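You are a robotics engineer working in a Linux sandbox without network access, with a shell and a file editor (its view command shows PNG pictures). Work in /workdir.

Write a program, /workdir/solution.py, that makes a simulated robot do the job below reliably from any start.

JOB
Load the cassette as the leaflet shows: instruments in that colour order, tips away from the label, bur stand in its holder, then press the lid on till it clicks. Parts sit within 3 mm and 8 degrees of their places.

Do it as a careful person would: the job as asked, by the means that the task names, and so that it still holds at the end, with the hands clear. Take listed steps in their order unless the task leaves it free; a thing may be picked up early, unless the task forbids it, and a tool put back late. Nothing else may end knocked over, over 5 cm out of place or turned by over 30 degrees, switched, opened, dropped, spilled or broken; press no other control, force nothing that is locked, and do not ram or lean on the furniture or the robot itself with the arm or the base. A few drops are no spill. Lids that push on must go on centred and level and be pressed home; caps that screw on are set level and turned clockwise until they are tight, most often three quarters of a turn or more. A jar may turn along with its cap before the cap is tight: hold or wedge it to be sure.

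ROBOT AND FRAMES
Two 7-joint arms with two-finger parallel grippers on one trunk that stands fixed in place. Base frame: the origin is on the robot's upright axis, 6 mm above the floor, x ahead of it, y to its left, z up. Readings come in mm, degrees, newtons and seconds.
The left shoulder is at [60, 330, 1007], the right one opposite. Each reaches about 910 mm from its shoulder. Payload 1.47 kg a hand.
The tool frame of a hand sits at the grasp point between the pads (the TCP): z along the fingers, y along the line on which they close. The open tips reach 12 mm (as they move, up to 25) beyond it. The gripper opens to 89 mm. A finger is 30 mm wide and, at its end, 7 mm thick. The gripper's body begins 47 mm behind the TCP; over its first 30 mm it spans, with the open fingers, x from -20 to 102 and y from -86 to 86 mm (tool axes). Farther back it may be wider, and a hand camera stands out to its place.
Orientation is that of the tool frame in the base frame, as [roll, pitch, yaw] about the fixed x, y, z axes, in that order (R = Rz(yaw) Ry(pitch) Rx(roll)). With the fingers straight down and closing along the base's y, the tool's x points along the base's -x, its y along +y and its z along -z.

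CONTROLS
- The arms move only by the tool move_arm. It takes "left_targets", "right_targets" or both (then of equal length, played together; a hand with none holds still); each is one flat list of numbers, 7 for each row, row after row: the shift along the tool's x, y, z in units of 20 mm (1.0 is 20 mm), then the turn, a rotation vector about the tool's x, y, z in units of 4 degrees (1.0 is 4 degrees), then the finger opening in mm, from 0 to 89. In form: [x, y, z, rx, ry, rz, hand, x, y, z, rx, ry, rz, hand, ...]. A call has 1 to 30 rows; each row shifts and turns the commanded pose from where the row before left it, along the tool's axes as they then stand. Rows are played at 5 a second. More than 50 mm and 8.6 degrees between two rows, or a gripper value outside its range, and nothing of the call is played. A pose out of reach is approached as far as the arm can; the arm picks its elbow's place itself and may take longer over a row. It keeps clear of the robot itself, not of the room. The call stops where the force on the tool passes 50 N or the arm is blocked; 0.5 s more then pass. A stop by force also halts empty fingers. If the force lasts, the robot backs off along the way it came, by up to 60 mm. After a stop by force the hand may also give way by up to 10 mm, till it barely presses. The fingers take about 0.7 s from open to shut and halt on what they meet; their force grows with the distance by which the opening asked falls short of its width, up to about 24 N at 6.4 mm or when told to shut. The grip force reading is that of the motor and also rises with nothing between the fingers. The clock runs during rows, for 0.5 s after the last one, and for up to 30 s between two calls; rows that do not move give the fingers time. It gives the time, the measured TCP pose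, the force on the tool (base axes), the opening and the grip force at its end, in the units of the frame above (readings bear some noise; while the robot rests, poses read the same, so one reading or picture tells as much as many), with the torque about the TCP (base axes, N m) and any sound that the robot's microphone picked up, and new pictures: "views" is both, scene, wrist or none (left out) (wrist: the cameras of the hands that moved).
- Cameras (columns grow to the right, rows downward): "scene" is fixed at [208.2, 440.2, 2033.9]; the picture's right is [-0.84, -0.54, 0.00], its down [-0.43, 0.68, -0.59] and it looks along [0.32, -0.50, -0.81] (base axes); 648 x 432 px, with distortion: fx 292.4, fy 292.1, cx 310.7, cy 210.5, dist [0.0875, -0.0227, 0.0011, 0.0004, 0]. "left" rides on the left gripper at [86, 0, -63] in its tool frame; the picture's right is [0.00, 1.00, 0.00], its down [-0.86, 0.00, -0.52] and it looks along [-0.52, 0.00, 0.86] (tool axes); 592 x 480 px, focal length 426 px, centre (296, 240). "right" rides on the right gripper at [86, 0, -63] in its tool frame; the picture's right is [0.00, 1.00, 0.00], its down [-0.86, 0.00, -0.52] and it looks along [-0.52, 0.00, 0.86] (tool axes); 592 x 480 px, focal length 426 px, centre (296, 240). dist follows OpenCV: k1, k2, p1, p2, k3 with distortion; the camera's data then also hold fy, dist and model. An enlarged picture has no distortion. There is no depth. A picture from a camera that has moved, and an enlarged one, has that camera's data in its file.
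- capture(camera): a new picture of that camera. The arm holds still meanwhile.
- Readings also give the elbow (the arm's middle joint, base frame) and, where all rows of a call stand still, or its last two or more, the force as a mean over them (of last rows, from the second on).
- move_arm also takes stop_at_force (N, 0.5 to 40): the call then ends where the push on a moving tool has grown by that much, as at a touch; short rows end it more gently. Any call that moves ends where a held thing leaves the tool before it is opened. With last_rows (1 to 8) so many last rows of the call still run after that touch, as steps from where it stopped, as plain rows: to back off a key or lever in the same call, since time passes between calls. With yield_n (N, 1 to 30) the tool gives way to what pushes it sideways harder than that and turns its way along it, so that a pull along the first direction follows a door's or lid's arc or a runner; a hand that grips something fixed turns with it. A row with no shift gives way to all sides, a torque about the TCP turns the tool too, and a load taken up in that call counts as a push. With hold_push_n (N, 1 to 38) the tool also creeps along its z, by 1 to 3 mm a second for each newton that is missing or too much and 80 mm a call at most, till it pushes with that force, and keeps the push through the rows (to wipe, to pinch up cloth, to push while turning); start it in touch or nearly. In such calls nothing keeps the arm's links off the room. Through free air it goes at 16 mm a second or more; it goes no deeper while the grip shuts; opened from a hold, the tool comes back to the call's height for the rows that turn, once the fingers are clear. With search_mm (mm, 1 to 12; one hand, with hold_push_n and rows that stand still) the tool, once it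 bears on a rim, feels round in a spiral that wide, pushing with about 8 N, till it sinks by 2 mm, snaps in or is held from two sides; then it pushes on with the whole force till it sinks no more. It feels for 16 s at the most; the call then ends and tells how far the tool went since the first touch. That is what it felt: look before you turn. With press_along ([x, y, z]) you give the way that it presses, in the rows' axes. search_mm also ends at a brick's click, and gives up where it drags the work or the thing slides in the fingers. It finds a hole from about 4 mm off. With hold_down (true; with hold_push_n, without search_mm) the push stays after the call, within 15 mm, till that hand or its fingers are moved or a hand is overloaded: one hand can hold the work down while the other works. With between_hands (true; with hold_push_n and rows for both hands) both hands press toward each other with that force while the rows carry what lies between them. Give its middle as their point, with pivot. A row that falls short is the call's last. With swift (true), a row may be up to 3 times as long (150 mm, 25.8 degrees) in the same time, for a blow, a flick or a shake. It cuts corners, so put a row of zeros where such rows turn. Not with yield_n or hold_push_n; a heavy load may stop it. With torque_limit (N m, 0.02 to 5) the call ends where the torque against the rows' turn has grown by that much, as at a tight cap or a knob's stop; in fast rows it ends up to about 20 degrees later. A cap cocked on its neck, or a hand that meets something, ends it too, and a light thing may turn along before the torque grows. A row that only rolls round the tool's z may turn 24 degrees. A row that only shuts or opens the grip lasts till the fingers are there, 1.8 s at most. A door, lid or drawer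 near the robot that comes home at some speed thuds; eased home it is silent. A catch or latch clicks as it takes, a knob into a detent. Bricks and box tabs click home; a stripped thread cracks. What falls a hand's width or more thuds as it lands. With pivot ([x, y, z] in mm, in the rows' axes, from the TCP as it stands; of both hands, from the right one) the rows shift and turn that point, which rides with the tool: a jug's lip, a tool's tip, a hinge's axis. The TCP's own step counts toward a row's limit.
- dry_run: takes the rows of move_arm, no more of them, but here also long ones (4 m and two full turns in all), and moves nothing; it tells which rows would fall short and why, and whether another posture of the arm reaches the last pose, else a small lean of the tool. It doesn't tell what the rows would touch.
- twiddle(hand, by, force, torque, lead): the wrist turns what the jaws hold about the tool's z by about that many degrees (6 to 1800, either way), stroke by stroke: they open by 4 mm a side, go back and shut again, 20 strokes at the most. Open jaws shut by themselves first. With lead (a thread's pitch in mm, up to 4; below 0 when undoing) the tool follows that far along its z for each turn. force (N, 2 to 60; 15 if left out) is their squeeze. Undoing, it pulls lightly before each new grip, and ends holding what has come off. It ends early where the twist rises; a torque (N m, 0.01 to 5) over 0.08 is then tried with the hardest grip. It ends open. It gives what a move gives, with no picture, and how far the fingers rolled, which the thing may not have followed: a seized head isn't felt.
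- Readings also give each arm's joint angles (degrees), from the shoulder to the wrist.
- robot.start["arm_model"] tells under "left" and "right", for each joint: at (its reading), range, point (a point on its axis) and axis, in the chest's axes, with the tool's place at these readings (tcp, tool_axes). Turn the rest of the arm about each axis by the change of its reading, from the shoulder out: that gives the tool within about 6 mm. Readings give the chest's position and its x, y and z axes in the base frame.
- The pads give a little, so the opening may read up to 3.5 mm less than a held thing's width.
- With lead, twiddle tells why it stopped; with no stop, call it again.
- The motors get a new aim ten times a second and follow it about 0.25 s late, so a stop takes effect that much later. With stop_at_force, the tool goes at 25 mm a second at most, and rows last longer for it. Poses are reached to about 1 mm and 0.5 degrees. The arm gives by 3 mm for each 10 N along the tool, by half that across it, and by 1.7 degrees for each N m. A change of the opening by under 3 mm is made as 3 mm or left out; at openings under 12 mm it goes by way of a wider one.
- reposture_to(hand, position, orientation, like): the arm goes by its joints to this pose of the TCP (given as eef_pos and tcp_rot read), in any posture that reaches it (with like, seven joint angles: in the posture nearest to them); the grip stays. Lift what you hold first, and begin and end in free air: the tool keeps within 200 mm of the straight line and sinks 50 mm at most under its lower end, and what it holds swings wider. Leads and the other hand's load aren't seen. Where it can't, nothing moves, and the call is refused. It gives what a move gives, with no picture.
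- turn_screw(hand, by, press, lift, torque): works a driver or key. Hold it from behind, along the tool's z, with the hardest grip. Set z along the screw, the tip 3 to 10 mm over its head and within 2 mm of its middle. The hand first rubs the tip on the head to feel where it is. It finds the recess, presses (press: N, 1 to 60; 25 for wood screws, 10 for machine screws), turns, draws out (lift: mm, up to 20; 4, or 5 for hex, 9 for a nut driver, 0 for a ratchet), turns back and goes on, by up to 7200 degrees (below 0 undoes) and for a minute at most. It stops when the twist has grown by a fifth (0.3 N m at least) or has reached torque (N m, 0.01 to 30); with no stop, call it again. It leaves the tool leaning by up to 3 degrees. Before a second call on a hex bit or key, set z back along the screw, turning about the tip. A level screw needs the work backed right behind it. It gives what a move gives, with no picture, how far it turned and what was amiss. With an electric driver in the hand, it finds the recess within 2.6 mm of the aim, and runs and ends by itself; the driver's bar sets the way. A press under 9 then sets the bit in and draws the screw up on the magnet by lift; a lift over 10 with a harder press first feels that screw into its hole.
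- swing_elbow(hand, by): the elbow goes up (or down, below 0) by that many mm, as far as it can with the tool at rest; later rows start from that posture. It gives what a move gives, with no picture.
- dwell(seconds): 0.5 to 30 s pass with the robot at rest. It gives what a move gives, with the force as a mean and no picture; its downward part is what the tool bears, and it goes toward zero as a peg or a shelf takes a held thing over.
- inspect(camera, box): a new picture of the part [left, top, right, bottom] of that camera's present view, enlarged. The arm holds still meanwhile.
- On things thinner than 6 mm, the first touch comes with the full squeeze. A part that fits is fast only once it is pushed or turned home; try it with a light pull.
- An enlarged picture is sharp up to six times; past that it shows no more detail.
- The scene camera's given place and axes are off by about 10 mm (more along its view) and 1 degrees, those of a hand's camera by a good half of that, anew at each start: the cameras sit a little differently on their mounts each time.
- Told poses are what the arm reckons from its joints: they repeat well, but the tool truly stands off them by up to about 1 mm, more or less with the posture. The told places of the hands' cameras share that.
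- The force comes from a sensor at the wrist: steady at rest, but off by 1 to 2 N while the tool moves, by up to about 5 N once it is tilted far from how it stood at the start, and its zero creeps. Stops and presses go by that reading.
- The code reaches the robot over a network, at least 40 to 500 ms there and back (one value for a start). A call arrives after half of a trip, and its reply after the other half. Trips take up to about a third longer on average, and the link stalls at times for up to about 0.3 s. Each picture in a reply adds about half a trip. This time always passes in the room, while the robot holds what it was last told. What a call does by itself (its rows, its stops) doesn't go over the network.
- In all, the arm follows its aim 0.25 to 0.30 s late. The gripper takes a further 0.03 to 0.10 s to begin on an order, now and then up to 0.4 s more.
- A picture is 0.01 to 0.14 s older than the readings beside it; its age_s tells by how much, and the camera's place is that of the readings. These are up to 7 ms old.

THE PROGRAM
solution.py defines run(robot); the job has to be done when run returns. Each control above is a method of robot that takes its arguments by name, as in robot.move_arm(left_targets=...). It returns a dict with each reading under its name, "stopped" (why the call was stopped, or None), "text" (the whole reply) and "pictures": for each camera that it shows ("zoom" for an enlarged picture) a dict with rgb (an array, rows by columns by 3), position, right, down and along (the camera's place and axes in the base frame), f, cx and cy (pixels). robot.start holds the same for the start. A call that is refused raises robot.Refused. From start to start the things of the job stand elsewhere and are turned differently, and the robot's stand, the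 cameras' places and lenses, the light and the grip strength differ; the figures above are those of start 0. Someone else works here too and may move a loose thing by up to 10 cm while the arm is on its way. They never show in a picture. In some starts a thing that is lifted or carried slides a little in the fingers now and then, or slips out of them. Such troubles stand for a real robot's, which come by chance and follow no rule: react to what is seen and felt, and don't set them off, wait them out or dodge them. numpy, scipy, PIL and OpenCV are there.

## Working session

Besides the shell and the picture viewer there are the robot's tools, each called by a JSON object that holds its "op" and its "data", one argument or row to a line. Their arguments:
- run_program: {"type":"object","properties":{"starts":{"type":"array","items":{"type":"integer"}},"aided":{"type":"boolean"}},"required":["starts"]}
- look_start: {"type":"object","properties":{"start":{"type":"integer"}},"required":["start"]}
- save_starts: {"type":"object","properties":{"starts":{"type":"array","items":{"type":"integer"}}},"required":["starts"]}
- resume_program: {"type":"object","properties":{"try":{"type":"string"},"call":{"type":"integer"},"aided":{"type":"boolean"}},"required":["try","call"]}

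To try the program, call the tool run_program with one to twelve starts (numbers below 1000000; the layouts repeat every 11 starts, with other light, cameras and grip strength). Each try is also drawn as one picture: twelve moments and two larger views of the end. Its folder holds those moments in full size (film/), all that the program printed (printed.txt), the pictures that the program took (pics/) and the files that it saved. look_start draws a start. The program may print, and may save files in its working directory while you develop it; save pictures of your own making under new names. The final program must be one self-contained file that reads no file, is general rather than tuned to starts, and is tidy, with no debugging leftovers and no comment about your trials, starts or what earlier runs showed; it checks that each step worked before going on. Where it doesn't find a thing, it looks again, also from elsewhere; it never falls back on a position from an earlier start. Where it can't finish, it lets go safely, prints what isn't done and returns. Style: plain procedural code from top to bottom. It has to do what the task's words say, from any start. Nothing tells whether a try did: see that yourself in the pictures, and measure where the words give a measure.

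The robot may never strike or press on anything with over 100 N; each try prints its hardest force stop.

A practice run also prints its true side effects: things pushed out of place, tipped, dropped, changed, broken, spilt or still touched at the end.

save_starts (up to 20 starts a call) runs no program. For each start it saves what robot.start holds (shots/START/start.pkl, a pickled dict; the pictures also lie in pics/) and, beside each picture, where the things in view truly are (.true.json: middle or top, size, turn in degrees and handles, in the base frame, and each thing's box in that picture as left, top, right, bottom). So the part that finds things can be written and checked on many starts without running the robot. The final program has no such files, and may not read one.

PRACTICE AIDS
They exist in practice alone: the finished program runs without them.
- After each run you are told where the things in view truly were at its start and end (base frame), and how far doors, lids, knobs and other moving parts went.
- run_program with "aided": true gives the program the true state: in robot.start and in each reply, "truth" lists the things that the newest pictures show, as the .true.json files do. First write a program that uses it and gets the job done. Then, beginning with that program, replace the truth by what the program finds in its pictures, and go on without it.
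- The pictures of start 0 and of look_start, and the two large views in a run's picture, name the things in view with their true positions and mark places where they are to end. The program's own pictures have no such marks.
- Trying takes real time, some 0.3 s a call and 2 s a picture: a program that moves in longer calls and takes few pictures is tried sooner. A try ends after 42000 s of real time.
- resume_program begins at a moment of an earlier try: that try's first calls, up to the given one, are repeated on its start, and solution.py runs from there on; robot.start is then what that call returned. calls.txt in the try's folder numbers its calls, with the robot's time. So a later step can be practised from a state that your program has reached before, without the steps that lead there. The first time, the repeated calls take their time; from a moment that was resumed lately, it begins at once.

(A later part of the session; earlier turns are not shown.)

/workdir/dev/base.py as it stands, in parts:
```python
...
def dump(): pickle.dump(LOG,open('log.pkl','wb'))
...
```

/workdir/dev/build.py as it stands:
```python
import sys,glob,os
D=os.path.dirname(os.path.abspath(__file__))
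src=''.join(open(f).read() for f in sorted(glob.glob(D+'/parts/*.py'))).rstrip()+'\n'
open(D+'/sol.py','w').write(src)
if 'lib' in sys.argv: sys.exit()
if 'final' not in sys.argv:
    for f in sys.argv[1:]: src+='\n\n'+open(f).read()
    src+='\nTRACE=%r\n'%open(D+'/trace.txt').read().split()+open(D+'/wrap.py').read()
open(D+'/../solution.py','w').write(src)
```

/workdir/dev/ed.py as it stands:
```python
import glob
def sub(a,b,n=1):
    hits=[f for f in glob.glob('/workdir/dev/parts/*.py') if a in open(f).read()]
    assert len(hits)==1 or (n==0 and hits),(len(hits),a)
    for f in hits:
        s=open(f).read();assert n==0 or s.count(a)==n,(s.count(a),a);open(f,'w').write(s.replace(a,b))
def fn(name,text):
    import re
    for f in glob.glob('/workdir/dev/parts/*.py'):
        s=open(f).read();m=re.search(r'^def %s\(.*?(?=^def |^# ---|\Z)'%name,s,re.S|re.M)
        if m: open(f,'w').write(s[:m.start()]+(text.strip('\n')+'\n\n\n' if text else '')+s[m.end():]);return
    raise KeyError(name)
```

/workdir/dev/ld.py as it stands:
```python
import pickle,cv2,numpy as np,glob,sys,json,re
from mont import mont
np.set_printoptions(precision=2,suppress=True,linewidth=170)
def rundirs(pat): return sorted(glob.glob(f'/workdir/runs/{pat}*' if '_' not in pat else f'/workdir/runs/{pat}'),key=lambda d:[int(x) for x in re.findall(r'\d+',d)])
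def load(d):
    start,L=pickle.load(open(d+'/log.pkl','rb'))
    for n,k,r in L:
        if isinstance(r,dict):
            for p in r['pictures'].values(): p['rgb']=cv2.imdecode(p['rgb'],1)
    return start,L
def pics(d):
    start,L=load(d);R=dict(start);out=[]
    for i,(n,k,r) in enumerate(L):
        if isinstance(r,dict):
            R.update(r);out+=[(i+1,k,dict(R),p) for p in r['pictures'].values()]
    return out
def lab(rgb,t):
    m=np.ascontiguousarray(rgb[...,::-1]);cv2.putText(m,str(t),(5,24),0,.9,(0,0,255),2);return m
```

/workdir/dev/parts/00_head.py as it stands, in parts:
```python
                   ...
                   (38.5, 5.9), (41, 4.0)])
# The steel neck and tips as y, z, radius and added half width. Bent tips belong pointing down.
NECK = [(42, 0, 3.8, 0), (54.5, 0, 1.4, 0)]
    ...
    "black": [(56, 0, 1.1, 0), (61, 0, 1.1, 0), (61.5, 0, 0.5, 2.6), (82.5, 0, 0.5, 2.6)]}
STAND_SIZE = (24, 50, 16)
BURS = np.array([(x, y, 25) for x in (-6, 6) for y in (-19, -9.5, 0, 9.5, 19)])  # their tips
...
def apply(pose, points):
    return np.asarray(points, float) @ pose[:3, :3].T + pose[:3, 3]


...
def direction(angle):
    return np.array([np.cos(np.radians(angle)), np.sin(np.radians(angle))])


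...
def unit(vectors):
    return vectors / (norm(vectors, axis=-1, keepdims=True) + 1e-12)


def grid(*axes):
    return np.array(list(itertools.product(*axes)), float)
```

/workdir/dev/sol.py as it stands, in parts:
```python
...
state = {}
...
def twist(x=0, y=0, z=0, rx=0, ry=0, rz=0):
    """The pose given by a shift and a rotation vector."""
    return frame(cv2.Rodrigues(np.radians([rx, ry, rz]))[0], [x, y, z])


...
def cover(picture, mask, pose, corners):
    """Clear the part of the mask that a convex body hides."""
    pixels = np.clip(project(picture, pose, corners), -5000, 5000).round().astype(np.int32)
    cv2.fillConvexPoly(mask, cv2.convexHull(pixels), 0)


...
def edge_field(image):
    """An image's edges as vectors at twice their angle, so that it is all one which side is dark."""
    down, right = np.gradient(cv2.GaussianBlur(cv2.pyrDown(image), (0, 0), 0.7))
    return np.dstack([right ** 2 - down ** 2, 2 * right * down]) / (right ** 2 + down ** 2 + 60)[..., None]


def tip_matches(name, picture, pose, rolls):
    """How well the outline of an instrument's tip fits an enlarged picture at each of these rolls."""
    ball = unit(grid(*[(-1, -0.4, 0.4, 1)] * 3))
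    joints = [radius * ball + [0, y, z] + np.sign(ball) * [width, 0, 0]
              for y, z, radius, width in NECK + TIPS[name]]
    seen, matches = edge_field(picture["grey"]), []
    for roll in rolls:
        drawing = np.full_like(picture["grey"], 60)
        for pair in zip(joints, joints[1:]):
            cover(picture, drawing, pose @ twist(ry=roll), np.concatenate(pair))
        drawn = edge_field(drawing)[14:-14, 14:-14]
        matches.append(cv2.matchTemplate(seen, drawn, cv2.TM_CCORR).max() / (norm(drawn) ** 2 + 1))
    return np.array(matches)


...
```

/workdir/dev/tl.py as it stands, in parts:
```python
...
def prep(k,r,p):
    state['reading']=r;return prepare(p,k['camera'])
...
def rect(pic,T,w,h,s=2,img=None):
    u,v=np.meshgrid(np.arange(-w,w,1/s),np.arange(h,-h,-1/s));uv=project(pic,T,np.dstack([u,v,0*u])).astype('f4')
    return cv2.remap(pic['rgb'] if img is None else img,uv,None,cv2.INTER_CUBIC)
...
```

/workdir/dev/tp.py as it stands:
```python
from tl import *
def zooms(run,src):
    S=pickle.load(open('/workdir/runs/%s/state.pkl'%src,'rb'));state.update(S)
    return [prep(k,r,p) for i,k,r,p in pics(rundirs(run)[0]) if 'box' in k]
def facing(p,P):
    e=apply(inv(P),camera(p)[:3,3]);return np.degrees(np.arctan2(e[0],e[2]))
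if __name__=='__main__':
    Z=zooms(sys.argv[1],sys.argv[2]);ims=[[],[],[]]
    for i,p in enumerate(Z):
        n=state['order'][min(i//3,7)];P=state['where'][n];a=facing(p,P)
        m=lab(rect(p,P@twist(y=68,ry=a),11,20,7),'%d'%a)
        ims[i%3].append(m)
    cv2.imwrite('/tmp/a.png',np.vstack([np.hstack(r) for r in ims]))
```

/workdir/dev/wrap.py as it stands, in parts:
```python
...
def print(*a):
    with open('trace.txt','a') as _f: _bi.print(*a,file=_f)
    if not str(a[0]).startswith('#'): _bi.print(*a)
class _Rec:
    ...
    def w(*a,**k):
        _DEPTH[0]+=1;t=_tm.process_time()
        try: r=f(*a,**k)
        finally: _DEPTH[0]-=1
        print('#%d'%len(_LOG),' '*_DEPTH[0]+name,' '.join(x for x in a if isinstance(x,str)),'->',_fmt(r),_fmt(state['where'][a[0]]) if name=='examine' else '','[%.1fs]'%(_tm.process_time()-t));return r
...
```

{"op": "resume_program", "data": {
  "try": "031_start93",
  "call": 83
}}

```text
start 93: the program ran to its end; ended at 631 s after 259 calls; force stops 0; side effects: none; picture: runs/036_start93/film.png
truly, at the start (base frame, mm): open instrument cassette middle [688.0, 0.0, 763.0], turned -103.0 degrees; blue mouth mirror middle [703.0, -309.0, 765.0], turned -179.0 degrees; yellow dental probe middle [610.0, -311.0, 765.0], turned 1.0 degrees; green gum probe middle [765.0, -308.0, 765.0], turned -179.0 degrees; orange spoon excavator middle [548.0, -311.0, 766.0], turned -179.0 degrees; red filling plugger middle [641.0, -312.0, 766.0], turned 1.0 degrees; purple ball burnisher middle [734.0, -310.0, 766.0], turned 1.0 degrees; pink hand scaler middle [579.0, -311.0, 766.0], turned -179.0 degrees; black cement spatula middle [672.0, -309.0, 766.0], turned -179.0 degrees; gold bur stand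 middle [809.0, -307.0, 762.0], turned 1.0 degrees; cassette lid middle [721.0, 324.0, 765.0], turned -17.0 degrees; white instrument board middle [681.0, -309.0, 756.0], turned -89.0 degrees
truly, at the end (base frame, mm): open instrument cassette middle [688.0, -1.0, 763.0], turned -104.0 degrees; blue mouth mirror middle [708.0, 105.0, 765.0], turned 76.0 degrees; yellow dental probe middle [703.0, 80.0, 764.0], turned -104.0 degrees; green gum probe middle [765.0, -308.0, 765.0], turned -179.0 degrees; orange spoon excavator middle [548.0, -311.0, 766.0], turned -179.0 degrees; red filling plugger middle [641.0, -312.0, 766.0], turned 1.0 degrees; purple ball burnisher middle [734.0, -310.0, 766.0], turned 1.0 degrees; pink hand scaler middle [579.0, -311.0, 766.0], turned -179.0 degrees; black cement spatula middle [672.0, -309.0, 766.0], turned -179.0 degrees; gold bur stand middle [809.0, -307.0, 762.0], turned 1.0 degrees; cassette lid middle [721.0, 324.0, 765.0], turned -17.0 degrees; white instrument board middle [681.0, -309.0, 756.0], turned -89.0 degrees; blue lid board middle [721.0, 324.0, 751.0], turned -107.0 degrees; teal t-shirt middle [861.0, 717.0, 748.0], its own corners (two of the hem, then the upper outer ends) [[599.0, 539.0, 747.0], [605.0, 904.0, 748.0], [993.0, 990.0, 748.0], [984.0, 441.0, 748.0]], the middle of its top edge [1085.0, 713.0, 747.0], 100% lying open
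(np.int64(0), np.float32(0.83627576))
0 0 5 5.5 True 11.9 None -> 0
10 10 5 5.5 False None None -> 0
15 15 5 5.5 False None None -> 0
20 20 5 5.5 False None None -> 0
25 25 3 5.5 False None None -> 0
0 0 5 5.5 True 11.9 None -> 0
0 10 5 5.5 True 11.9 False -> 0
0 10 5 5.5 True 11.9 False -> 0
0 15 5 5.5 True 11.9 False -> 0
0 20 5 5.5 True 11.9 False -> -24
0 25 3 5.5 True 12.7 False -> -42
0 30 3 5.5 True 11.9 False -> -42
0 0 5 5.5 True 11.9 None -> -45
25 0 3 5.5 False None None -> -45
15 0 5 5.5 False None None -> -42
10 0 5 5.5 False None None -> -45
0 0 5 5.5 True 11.9 None -> -45
The cassette is loaded and its lid has clicked home.
END t 631.0 calls 259 cpu 39
```

```bash
cd /workdir/dev && cat > mktips.py <<'E'
from tl import *
out=[]
for d in sum([rundirs(a) for a in sys.argv[1:]],[]):
    st,L=pickle.load(open(d+'/log.pkl','rb'));S=pickle.load(open(d+'/state.pkl','rb'));TM=pickle.load(open(d+'/tips.pkl','rb'))
    M={int(w[0][1:]):float(w[4].strip('(,')) for w in map(str.split,open(d+'/trace.txt')) if len(w)>4 and w[1]=='measure_roll'}
    for j in range(0,len(TM),3):
        pp=[]
        for c,n,P in TM[j:j+3]:
            _,k,r=L[c-1];p=dict(r['pictures']['zoom']);p['rgb']=cv2.imdecode(p['rgb'],1);p=prep(k,r,p);del p['balanced'];p['grey']=p['grey'].astype('f2');pp.append(p)
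        out.append(dict(run=d[-2:],call=c,name=n,pose=P,pics=pp,mount=S['mount'],roll=M[c]))
pickle.dump(out,open('/tmp/tips.pkl','wb'));print(len(out))
E
python3 mktips.py 034; cat > tq.py <<'E'
from tp import *
D=pickle.load(open('/tmp/tips.pkl','rb'))
for e in D:
    for p in e['pics']: p['grey']=p['grey'].astype('f4')
def sheet(E,s=6,draw=True):
    ims=[[],[],[]]
    for e in E:
        state['mount']=e['mount'];P=e['pose']
        for i,p in enumerate(e['pics']):
            a=facing(p,P);m=rect(p,P@twist(y=68,ry=a),12,20,s);m=np.ascontiguousarray(m[...,::-1]);cv2.putText(m,'%d'%a+(' %s r%d'%(e['run'],e['roll']) if i==0 else ''),(3,14),0,.5,(0,0,255),2);ims[i].append(m)
    cv2.imwrite('/tmp/a.png',np.vstack([np.hstack(r) for r in ims]))
if __name__=='__main__': sheet([e for e in D if e['name']==sys.argv[1]][:12])
E
python3 tq.py blue
```

```text
Traceback (most recent call last):
  File "/workdir/dev/mktips.py", line 9, in <module>
    _,k,r=L[c-1];p=dict(r['pictures']['zoom']);p['rgb']=cv2.imdecode(p['rgb'],1);p=prep(k,r,p);del p['balanced'];p['grey']=p['grey'].astype('f2');pp.append(p)
                                                                                   ~~~~^^^^^^^
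  File "/workdir/dev/tl.py", line 9, in prep
    state['reading']=r;return prepare(p,k['camera'])
                              ~~~~~~~^^^^^^^^^^^^^^^
  File "/workdir/dev/sol.py", line 265, in prepare
    tool=tool(hand), gap=float(reading(hand, "finger_gap")))
         ~~~~^^^^^^
  File "/workdir/dev/sol.py", line 163, in tool
    rotation = Rotation.from_euler("xyz", reading(hand, "tcp_rot"), degrees=True)
                                          ~~~~~~~^^^^^^^^^^^^^^^^^
  File "/workdir/dev/sol.py", line 159, in reading
    return np.array(state["reading"][f"{hand}_{name}"], float)
                    ~~~~~~~~~~~~~~~~^^^^^^^^^^^^^^^^^^
KeyError: 'left_tcp_rot'
Traceback (most recent call last):
  File "/workdir/dev/tq.py", line 2, in <module>
    D=pickle.load(open('/tmp/tips.pkl','rb'))
                  ~~~~^^^^^^^^^^^^^^^^^^^^^^
FileNotFoundError: [Errno 2] No such file or directory: '/tmp/tips.pkl'
```

View /tmp/a.png

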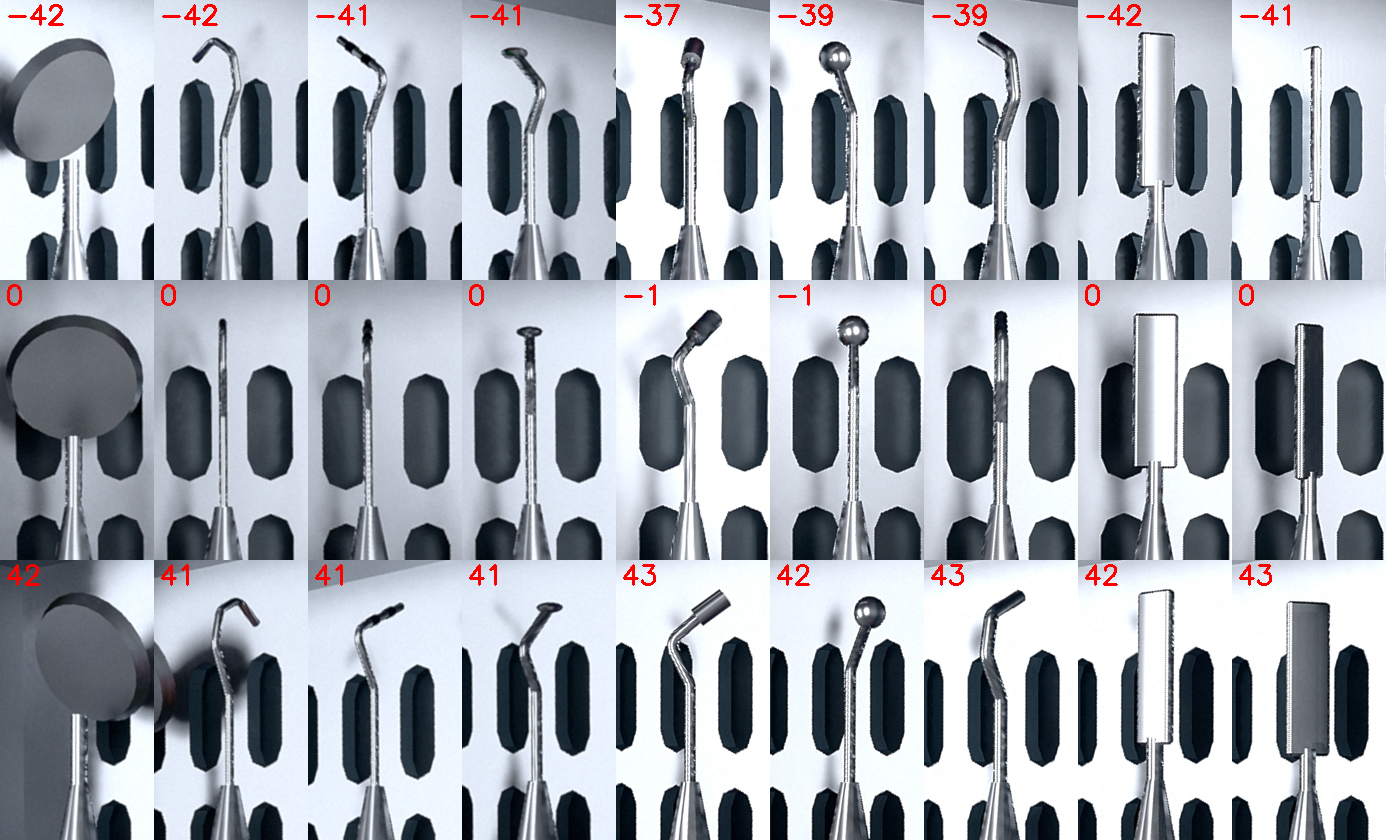

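```bash
cd /workdir/dev && sed -i 's/p=prep(k,r,p)/p=prep(k,L[c-3][2],p)/' mktips.py && python3 mktips.py 034 && python3 tq.py blue
```

```text
114
```

View /tmp/a.png

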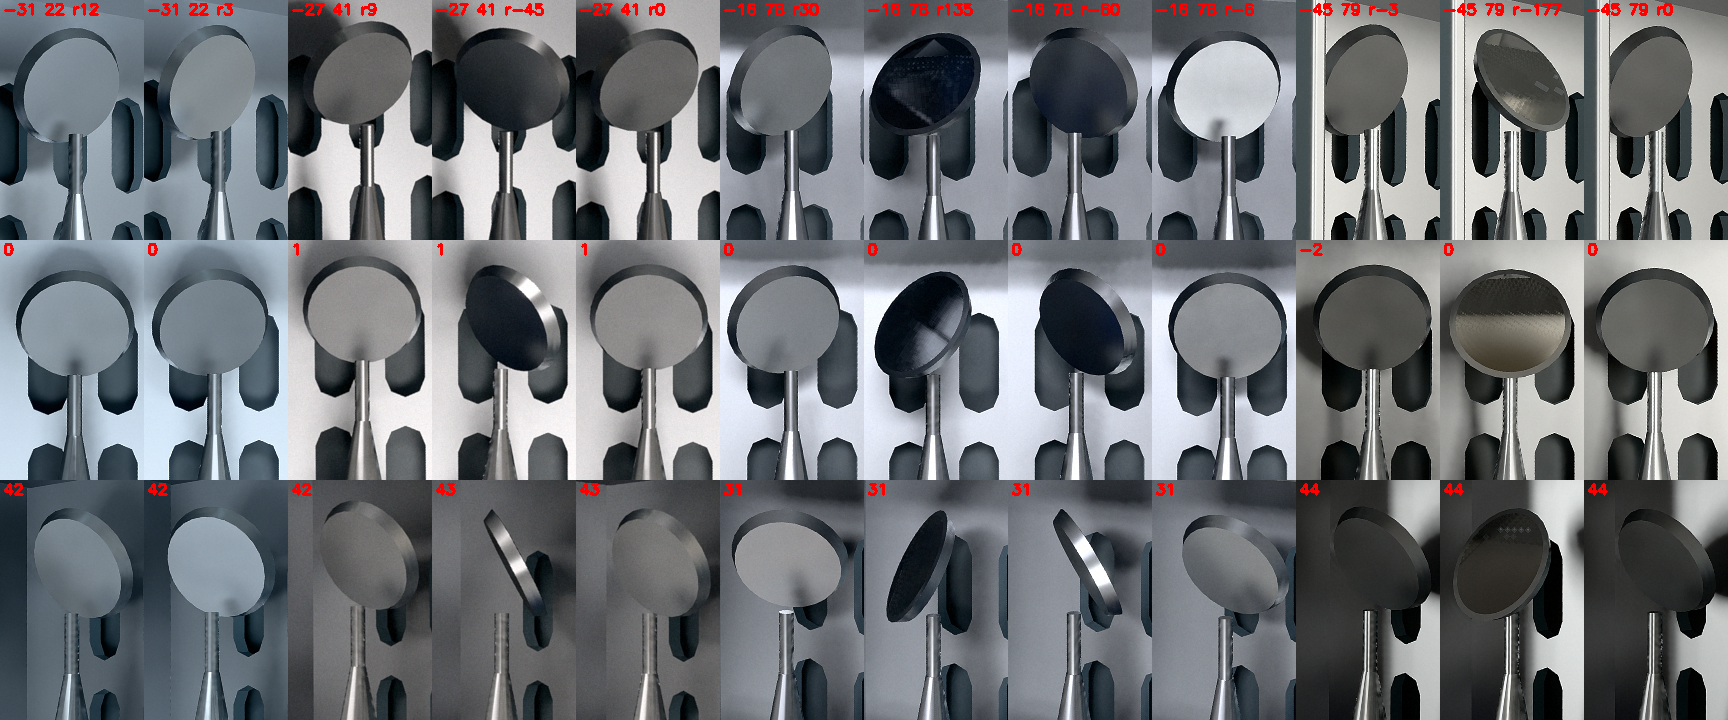

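```bash
cd /workdir/dev && cat > /tmp/e.py <<'E'
import sys,re;sys.path.insert(0,'/workdir/dev')
from ed import *
f='/workdir/dev/parts/00_head.py';s=open(f).read()
a=s.index('# The steel neck');b=s.index('STAND_SIZE = (24')
open(f,'w').write(s[:a]+'''# The steel neck and the wires beyond it as y, z and radius. Their bends belong pointing down.
NECK = [(42, 0, 3.8), (54.5, 0, 1.4)]
WIRES = {"blue": [(57, 0, 1.1), (64.5, 0, 1.1)],
         "yellow": [(56, 0, 0.7), (68.3, 0, 0.7), (75.5, 2.8, 0.7), (80.3, 1.8, 0.7), (82, -2.5, 0.7), (79.5, -6, 0.7)],
         "green": [(56, 0, 0.7), (69.5, 0, 0.7), (77.5, 3, 0.7), (82.3, -5.5, 0.7)],
         "orange": [(56, 0, 0.8), (68.5, 0, 0.8), (74.5, 2.5, 0.8), (80.5, -3, 0.8)],
         "red": [(56, 0, 0.9), (70, 0, 0.9), (76, 2.5, 0.9), (79.5, -1.5, 1.4), (81.5, -4.5, 1.4)],
         "purple": [(56, 0, 0.9), (72, 0, 0.9), (79.5, -3.5, 0.9), (80, -3.8, 2.3)],
         "pink": [(56, 0, 1), (67.5, 0, 1), (73.5, 2.8, 1), (80, 2, 1), (82.5, -3.5, 1)],
         "black": [(56, 0, 1.1), (61, 0, 1.1)]}
HEAD = {"blue": [74, -2, 30, 10, 8.5, 2.2], "black": [3, 61.5, 83, 0.6]}
'''+s[b:])
fn('tip_matches','''
def tip_shape(name):
    """An instrument's steel end as convex pieces, each given by points."""
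    ball = unit(grid(*[(-1, -0.4, 0.4, 1)] * 3))
    joints = [radius * ball + [0, y, z] for y, z, radius in NECK + WIRES[name]]
    pieces = [np.concatenate(pair) for pair in zip(joints, joints[1:])]
    H = HEAD.get(name)
    if name == "blue":  # the mirror
        rims = [(*radius * direction(angle), z)
                for radius, z in ((H[3], -H[5] / 2), (H[4], H[5] / 2)) for angle in range(0, 360, 10)]
        pieces.append(apply(twist(y=H[0], z=H[1], rx=H[2]), rims))
    if name == "black":  # the blade
        pieces.append(grid([-H[0], H[0]], [H[1], H[2]], [-H[3], H[3]]))
    return pieces


def tip_matches(name, picture, pose, rolls):
    """How well an instrument's steel end fits an enlarged picture at each of these rolls."""
    seen, pieces, matches = edge_field(picture["grey"]), tip_shape(name), []
    for roll in rolls:
        drawing = np.full_like(picture["grey"], 60)
        for piece in pieces:
            cover(picture, drawing, pose @ twist(ry=roll), piece)
        drawn = edge_field(drawing)[14:-14, 14:-14]
        matches.append(cv2.matchTemplate(seen, drawn, cv2.TM_CCORR).max() / (norm(drawn) ** 2 + 1))
    return np.array(matches)
''')
E
python3 /tmp/e.py && cat > t50.py <<'E'
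from tq import *
cv2.setNumThreads(1)
def sc(e,R):
    state['mount']=e['mount'];return np.mean([tip_matches(e['name'],p,e['pose'],R) for p in e['pics']],0)
for n in sys.argv[1:]:
    E=[e for e in D if e['name']==n][:14];R0=[int(e['roll']) for e in E]
    W=WIRES[n]=[list(w) for w in WIRES[n]];V=[(w,j) for i,w in enumerate(W) for j in range(3) if not(j==1 and i<2) and not(i==0 and j==0)]+[(HEAD[n],j) for j in range(len(HEAD.get(n,[])))]
    f=lambda:np.mean([sc(e,[e['roll']])[0] for e in E]);f0=f()
    for st in(.4,.4,.2,.2,.1):
        for e in E: R=e['roll']+np.arange(-14,15,2);e['roll']=R[sc(e,R).argmax()]
        b=f()
        for w,j in V:
            k=st*(4 if w is HEAD['blue'] and j==2 else .5 if len(w)==3 and j==2 else 1)
            for d in(k,-k):
                w[j]+=d;v=f()
                if v>b: b=v;break
                w[j]-=d
    print(n,round(f0,2),round(b,2),np.round(W,2).tolist(),np.round(HEAD.get(n,[]),2),'\n  ',R0,'\n  ',[int(e['roll']) for e in E],flush=True)
E
python3 t50.py blue yellow orange purple > /tmp/o1 & sleep 3; python3 t50.py black green red pink > /tmp/o2; wait; cat /tmp/o1 /tmp/o2
```

```text
blue 0.64 0.74 [[57.0, 0.0, 0.9], [65.1, 0.0, 0.85]] [73.7 -1.9 28.4 10.   8.9  2.3] 
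   [12, 3, 9, -45, 0, 30, 135, -60, -6, -3, -177, 0] 
   [2, 13, 1, -47, 2, 20, 133, -46, 0, 1, -179, 0]
yellow 0.71 0.81 [[56.0, 0.0, 0.3], [68.3, 0.0, 0.05], [75.6, 3.2, 0.05], [80.7, 1.9, 0.5], [82.4, -1.8, 0.5], [79.7, -5.8, 0.3]] [] 
   [0, -39, -42, -42, -42, 0, -162, -72, -87, -54, -45, -42, 0, 45] 
   [2, -45, -44, -44, -44, 2, -162, -70, -85, -58, -45, -44, 2, 45]
orange 0.75 0.79 [[56.0, 0.0, 0.5], [68.1, 0.0, 0.4], [74.9, 2.9, 0.8], [80.3, -2.5, 0.6]] [] 
   [-3, -3, 3, 0, 0, 48, -12, 0, 0, -12, 0] 
   [-1, -1, 5, 0, 0, 34, -12, 0, 2, -2, -4]
purple 0.79 0.85 [[56.0, 0.0, 0.5], [72.1, 0.0, 0.5], [79.7, -3.5, 0.7], [80.4, -3.8, 2.35]] [] 
   [-3, -3, 0, 15, 3, 3, -147, -45, 6, -3, 153, 24, -3] 
   [3, 3, 0, 17, 3, 1, -149, -41, 4, -3, 155, 22, -1]
black 0.8 0.84 [[56.0, 0.0, 1.0], [61.7, 0.0, 1.1]] [ 2.6 61.5 83.   1. ] 
   [-6, 0, -9, -9, 15, -9, -21, 48, -72, 21, -48, -3, -6, -3] 
   [20, 22, -11, -7, 17, -3, -31, 56, -84, 41, -58, -17, -10, -5]
green 0.76 0.82 [[56.0, 0.0, 0.25], [69.3, 0.0, 0.05], [77.9, 4.0, 0.6], [82.7, -5.3, 0.7]] [] 
   [0, 0, 3, 0, 21, -87, -27, 0, 0, -60, -45, -36, 0] 
   [0, 0, -1, 2, 17, -87, -25, 0, 0, -58, -45, -34, 0]
red 0.71 0.79 [[56.0, 0.0, 0.4], [69.4, 0.0, 0.4], [75.6, 3.1, 0.4], [80.1, -2.1, 1.3], [81.9, -4.5, 1.4]] [] 
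   [0, 0, 3, 168, -117, -96, -114, -45, 0, 90, -60, -12, 0, 0] 
   [2, -2, 3, 134, -111, -98, -90, -43, 0, 66, -60, -10, 2, 0]
pink 0.81 0.86 [[56.0, 0.0, 0.65], [66.9, 0.0, 0.5], [73.5, 2.9, 0.75], [79.6, 2.0, 0.8], [82.5, -3.5, 0.8]] [] 
   [0, 0, 0, -99, -66, -81, -123, 33, -135, -42, 0, 0, 24, -12] 
   [-2, -2, 2, -93, -76, -89, -99, 29, -129, -44, 2, -2, 26, -12]
```

```bash
cd /workdir/dev && python3 - <<'E'
from tq import *
E=[e for e in D if e['name']=='black'];E=[E[i] for i in(0,1,2,4,6,7,9,11,12,13)]
ims=[[],[],[]]
for e in E:
    state['mount']=e['mount'];P=e['pose']
    for i,p in enumerate(e['pics']):
        a=facing(p,P);m=rect(p,P@twist(y=71,ry=a),8,16,10);m=np.ascontiguousarray(m[...,::-1]);cv2.putText(m,'%d'%a+(' %s r%d'%(e['run'],e['roll']) if i==0 else ''),(3,14),0,.5,(0,0,255),2);ims[i].append(m)
cv2.imwrite('/tmp/a.png',np.vstack([np.hstack(r) for r in ims]))
E
```

```text
(no output)
```

View /tmp/a.png

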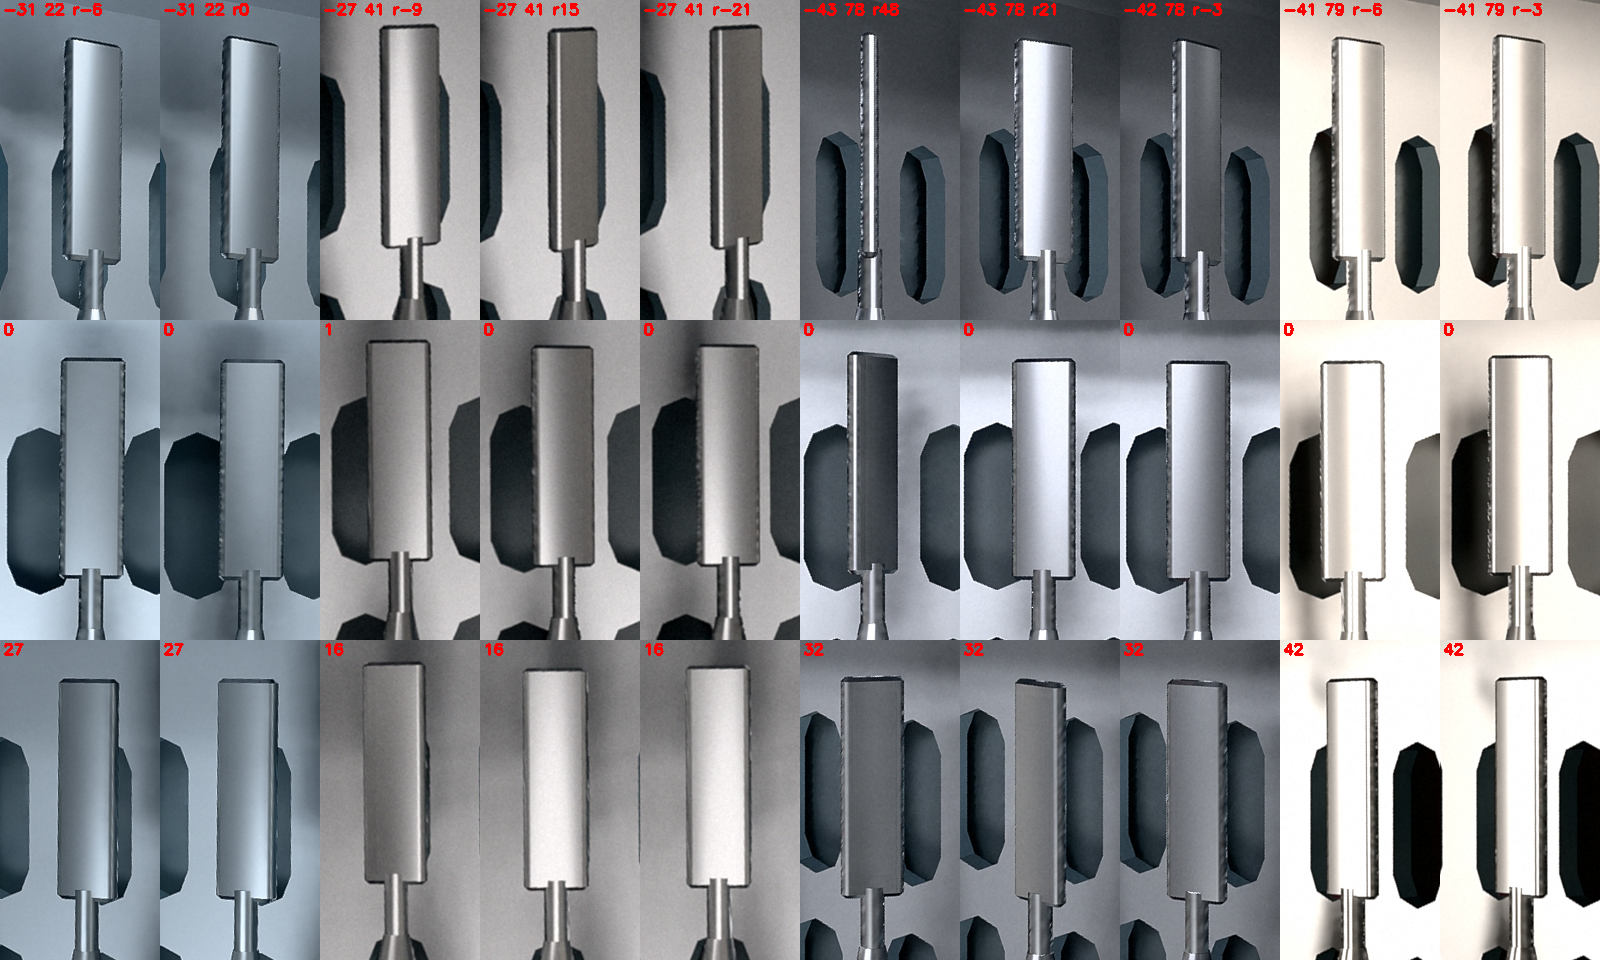

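```bash
cd /workdir/dev; ls; wc -l parts/* parts_v1/*; diff -rq parts parts_v1
```

```text
base.py
bl.py
build.py
cal0.py
ch1.py
chaos.py
col0.py
ed.py
ev.py
exp.py
exp1.py
f.sh
geo0.py
geo1.py
hook1.py
kin.py
ld.py
lg.py
lint.py
mkblack.py
mktips.py
mont.py
parts
parts_v1
reach.py
res.py
res2.py
res3.py
rl.py
rp.py
sol.py
solution_v1.py
st.py
t1.py
t10.py
t11.py
t12.py
t13.py
t14.py
t15.py
t16.py
t17.py
t18.py
t19.py
t2.py
t20.py
t21.py
t22.py
t23.py
t24.py
t25.py
t26.py
t27.py
t28.py
t29.py
t3.py
t30.py
t31.py
t32.py
t33.py
t34.py
t35.py
t36.py
t37.py
t38.py
t39.py
t4.py
t40.py
t41.py
t42.py
t43.py
t44.py
t45.py
t46.py
t47.py
t48.py
t49.py
t5.py
t50.py
t6.py
t7.py
t8.py
t9.py
tl.py
tp.py
tq.py
tr.sh
trace.txt
vb.py
vf.py
vis0.py
vp.py
wrap.py
x_known.py
x_roll.py
x_roll2.py
x_tips.py
   104 parts/00_head.py
   147 parts/10_motion.py
   142 parts/20_pictures.py
   108 parts/30_plates.py
   223 parts/40_parts.py
    46 parts/45_leaflet.py
   279 parts/50_looking.py
   271 parts/60_plan.py
   189 parts/70_handle.py
   211 parts/80_job.py
    93 parts_v1/00_head.py
   147 parts_v1/10_motion.py
   133 parts_v1/20_pictures.py
   108 parts_v1/30_plates.py
   190 parts_v1/40_parts.py
    50 parts_v1/45_leaflet.py
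   267 parts_v1/50_looking.py
   271 parts_v1/60_plan.py
   163 parts_v1/70_handle.py
   196 parts_v1/80_job.py
  3338 total
Files parts/00_head.py and parts_v1/00_head.py differ
Files parts/20_pictures.py and parts_v1/20_pictures.py differ
Files parts/40_parts.py and parts_v1/40_parts.py differ
Files parts/45_leaflet.py and parts_v1/45_leaflet.py differ
Files parts/50_looking.py and parts_v1/50_looking.py differ
Files parts/70_handle.py and parts_v1/70_handle.py differ
Files parts/80_job.py and parts_v1/80_job.py differ
```

```bash
cd /workdir/dev; cat build.py; cat parts/00_head.py
```

```text
import sys,glob,os
D=os.path.dirname(os.path.abspath(__file__))
src=''.join(open(f).read() for f in sorted(glob.glob(D+'/parts/*.py'))).rstrip()+'\n'
open(D+'/sol.py','w').write(src)
if 'lib' in sys.argv: sys.exit()
if 'final' not in sys.argv:
    for f in sys.argv[1:]: src+='\n\n'+open(f).read()
    src+='\nTRACE=%r\n'%open(D+'/trace.txt').read().split()+open(D+'/wrap.py').read()
open(D+'/../solution.py','w').write(src)
"""Load the instrument cassette as its leaflet shows, then press the lid on.

Lengths are in mm, angles in degrees and poses are 4 x 4 matrices in the base frame.
"""
import itertools

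import cv2
import numpy as np
from numpy.linalg import inv, norm
from scipy import ndimage
from scipy.optimize import least_squares
from scipy.spatial.transform import Rotation

SIDE = {"left": 1, "right": -1}
SHOULDER = {hand: np.array([60.0, 330.0 * side, 1007.0]) for hand, side in SIDE.items()}
CAMERA_AT = np.array([86.0, 0.0, -63.0])
CAMERA_ALONG = np.array([-0.5166, 0.0, 0.8563])
OPEN = 89.0
WRIST_LIMIT = 150
UP = np.array([0.0, 0.0, 1.0])

# A finger as blocks: distance from its tip, thickness, half width.
FINGER = [(0, 7, 15), (8, 13.2, 15), (41, 23, 17), (52, 42, 20)]

# Colours as hue, its tolerance, and the least and greatest saturation.
COLOURS = {"blue": (219, 16, 0.52, 2), "yellow": (50, 13, 0.4, 2), "green": (135, 28, 0.35, 2),
           "orange": (25, 12, 0.45, 2), "red": (0, 12, 0.6, 2), "purple": (270, 26, 0.35, 2),
           "pink": (334, 20, 0.2, 0.62), "stand": (48, 17, 0.14, 2)}
INSTRUMENTS = ["black", "blue", "green", "orange", "pink", "purple", "red", "yellow"]

# An instrument's y runs along its axis toward the tip. The handle's outline is y and radius.
HANDLE = np.array([(-84, 3.9), (-80.7, 5.9), (-33, 5.9), (-24, 5.4), (-1, 5.4), (8, 5.9),
                   (38.5, 5.9), (41, 4.0)])
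# The steel neck and the wires beyond it as y, z and radius. Their bends belong pointing down.
NECK = [(42, 0, 3.8), (54.5, 0, 1.4)]
WIRES = {"blue": [(57, 0, 1.1), (64.5, 0, 1.1)],
         "yellow": [(56, 0, 0.7), (68.3, 0, 0.7), (75.5, 2.8, 0.7), (80.3, 1.8, 0.7), (82, -2.5, 0.7), (79.5, -6, 0.7)],
         "green": [(56, 0, 0.7), (69.5, 0, 0.7), (77.5, 3, 0.7), (82.3, -5.5, 0.7)],
         "orange": [(56, 0, 0.8), (68.5, 0, 0.8), (74.5, 2.5, 0.8), (80.5, -3, 0.8)],
         "red": [(56, 0, 0.9), (70, 0, 0.9), (76, 2.5, 0.9), (79.5, -1.5, 1.4), (81.5, -4.5, 1.4)],
         "purple": [(56, 0, 0.9), (72, 0, 0.9), (79.5, -3.5, 0.9), (80, -3.8, 2.3)],
         "pink": [(56, 0, 1), (67.5, 0, 1), (73.5, 2.8, 1), (80, 2, 1), (82.5, -3.5, 1)],
         "black": [(56, 0, 1.1), (61, 0, 1.1)]}
HEAD = {"blue": [74, -2, 30, 10, 8.5, 2.2], "black": [3, 61.5, 83, 0.6]}
STAND_SIZE = (24, 50, 16)
BURS = np.array([(x, y, 25) for x in (-6, 6) for y in (-19, -9.5, 0, 9.5, 19)])  # their tips

# The cassette's frame lies on its floor, x toward the holder and y away from the label.
# The lid's frame lies on its top plate.
FLOOR_HEIGHT = 5.0
HOLE_PITCH = 12.5
HOLE_ROWS = (-68, -45, 0, 45, 68)
WALL = ((0, 0), (134, 94), 29)  # middle, half sizes, top
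HOLDER = ((104, 0), (14.5, 27.5), 7)
SLOTS = -108 + 25 * np.arange(8)
SEAT_HEIGHT = {"instrument": 13.8, "stand": 2.0, "lid": 32.0}
BOARD_SEAT_HEIGHT = 19.5  # of an instrument's axis above the table
CARRY_HEIGHT = 46  # of a load's lowest point above the table
CARRY_STEP = 16  # mm a row

state = {}


# ---------------------------------------------------------------- geometry

def frame(rotation, position):
    pose = np.eye(4)
    pose[:3, :3], pose[:3, 3] = rotation, position
    return pose


def twist(x=0, y=0, z=0, rx=0, ry=0, rz=0):
    """The pose given by a shift and a rotation vector."""
    return frame(cv2.Rodrigues(np.radians([rx, ry, rz]))[0], [x, y, z])


def apply(pose, points):
    return np.asarray(points, float) @ pose[:3, :3].T + pose[:3, 3]


def turn_of(pose):
    return Rotation.from_matrix(pose[:3, :3]).as_rotvec(degrees=True)


def bearing(vector):
    return np.degrees(np.arctan2(vector[1], vector[0]))


def direction(angle):
    return np.array([np.cos(np.radians(angle)), np.sin(np.radians(angle))])


def wrap(angle):
    return (angle + 180) % 360 - 180


def unit(vectors):
    return vectors / (norm(vectors, axis=-1, keepdims=True) + 1e-12)


def grid(*axes):
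    return np.array(list(itertools.product(*axes)), float)
```

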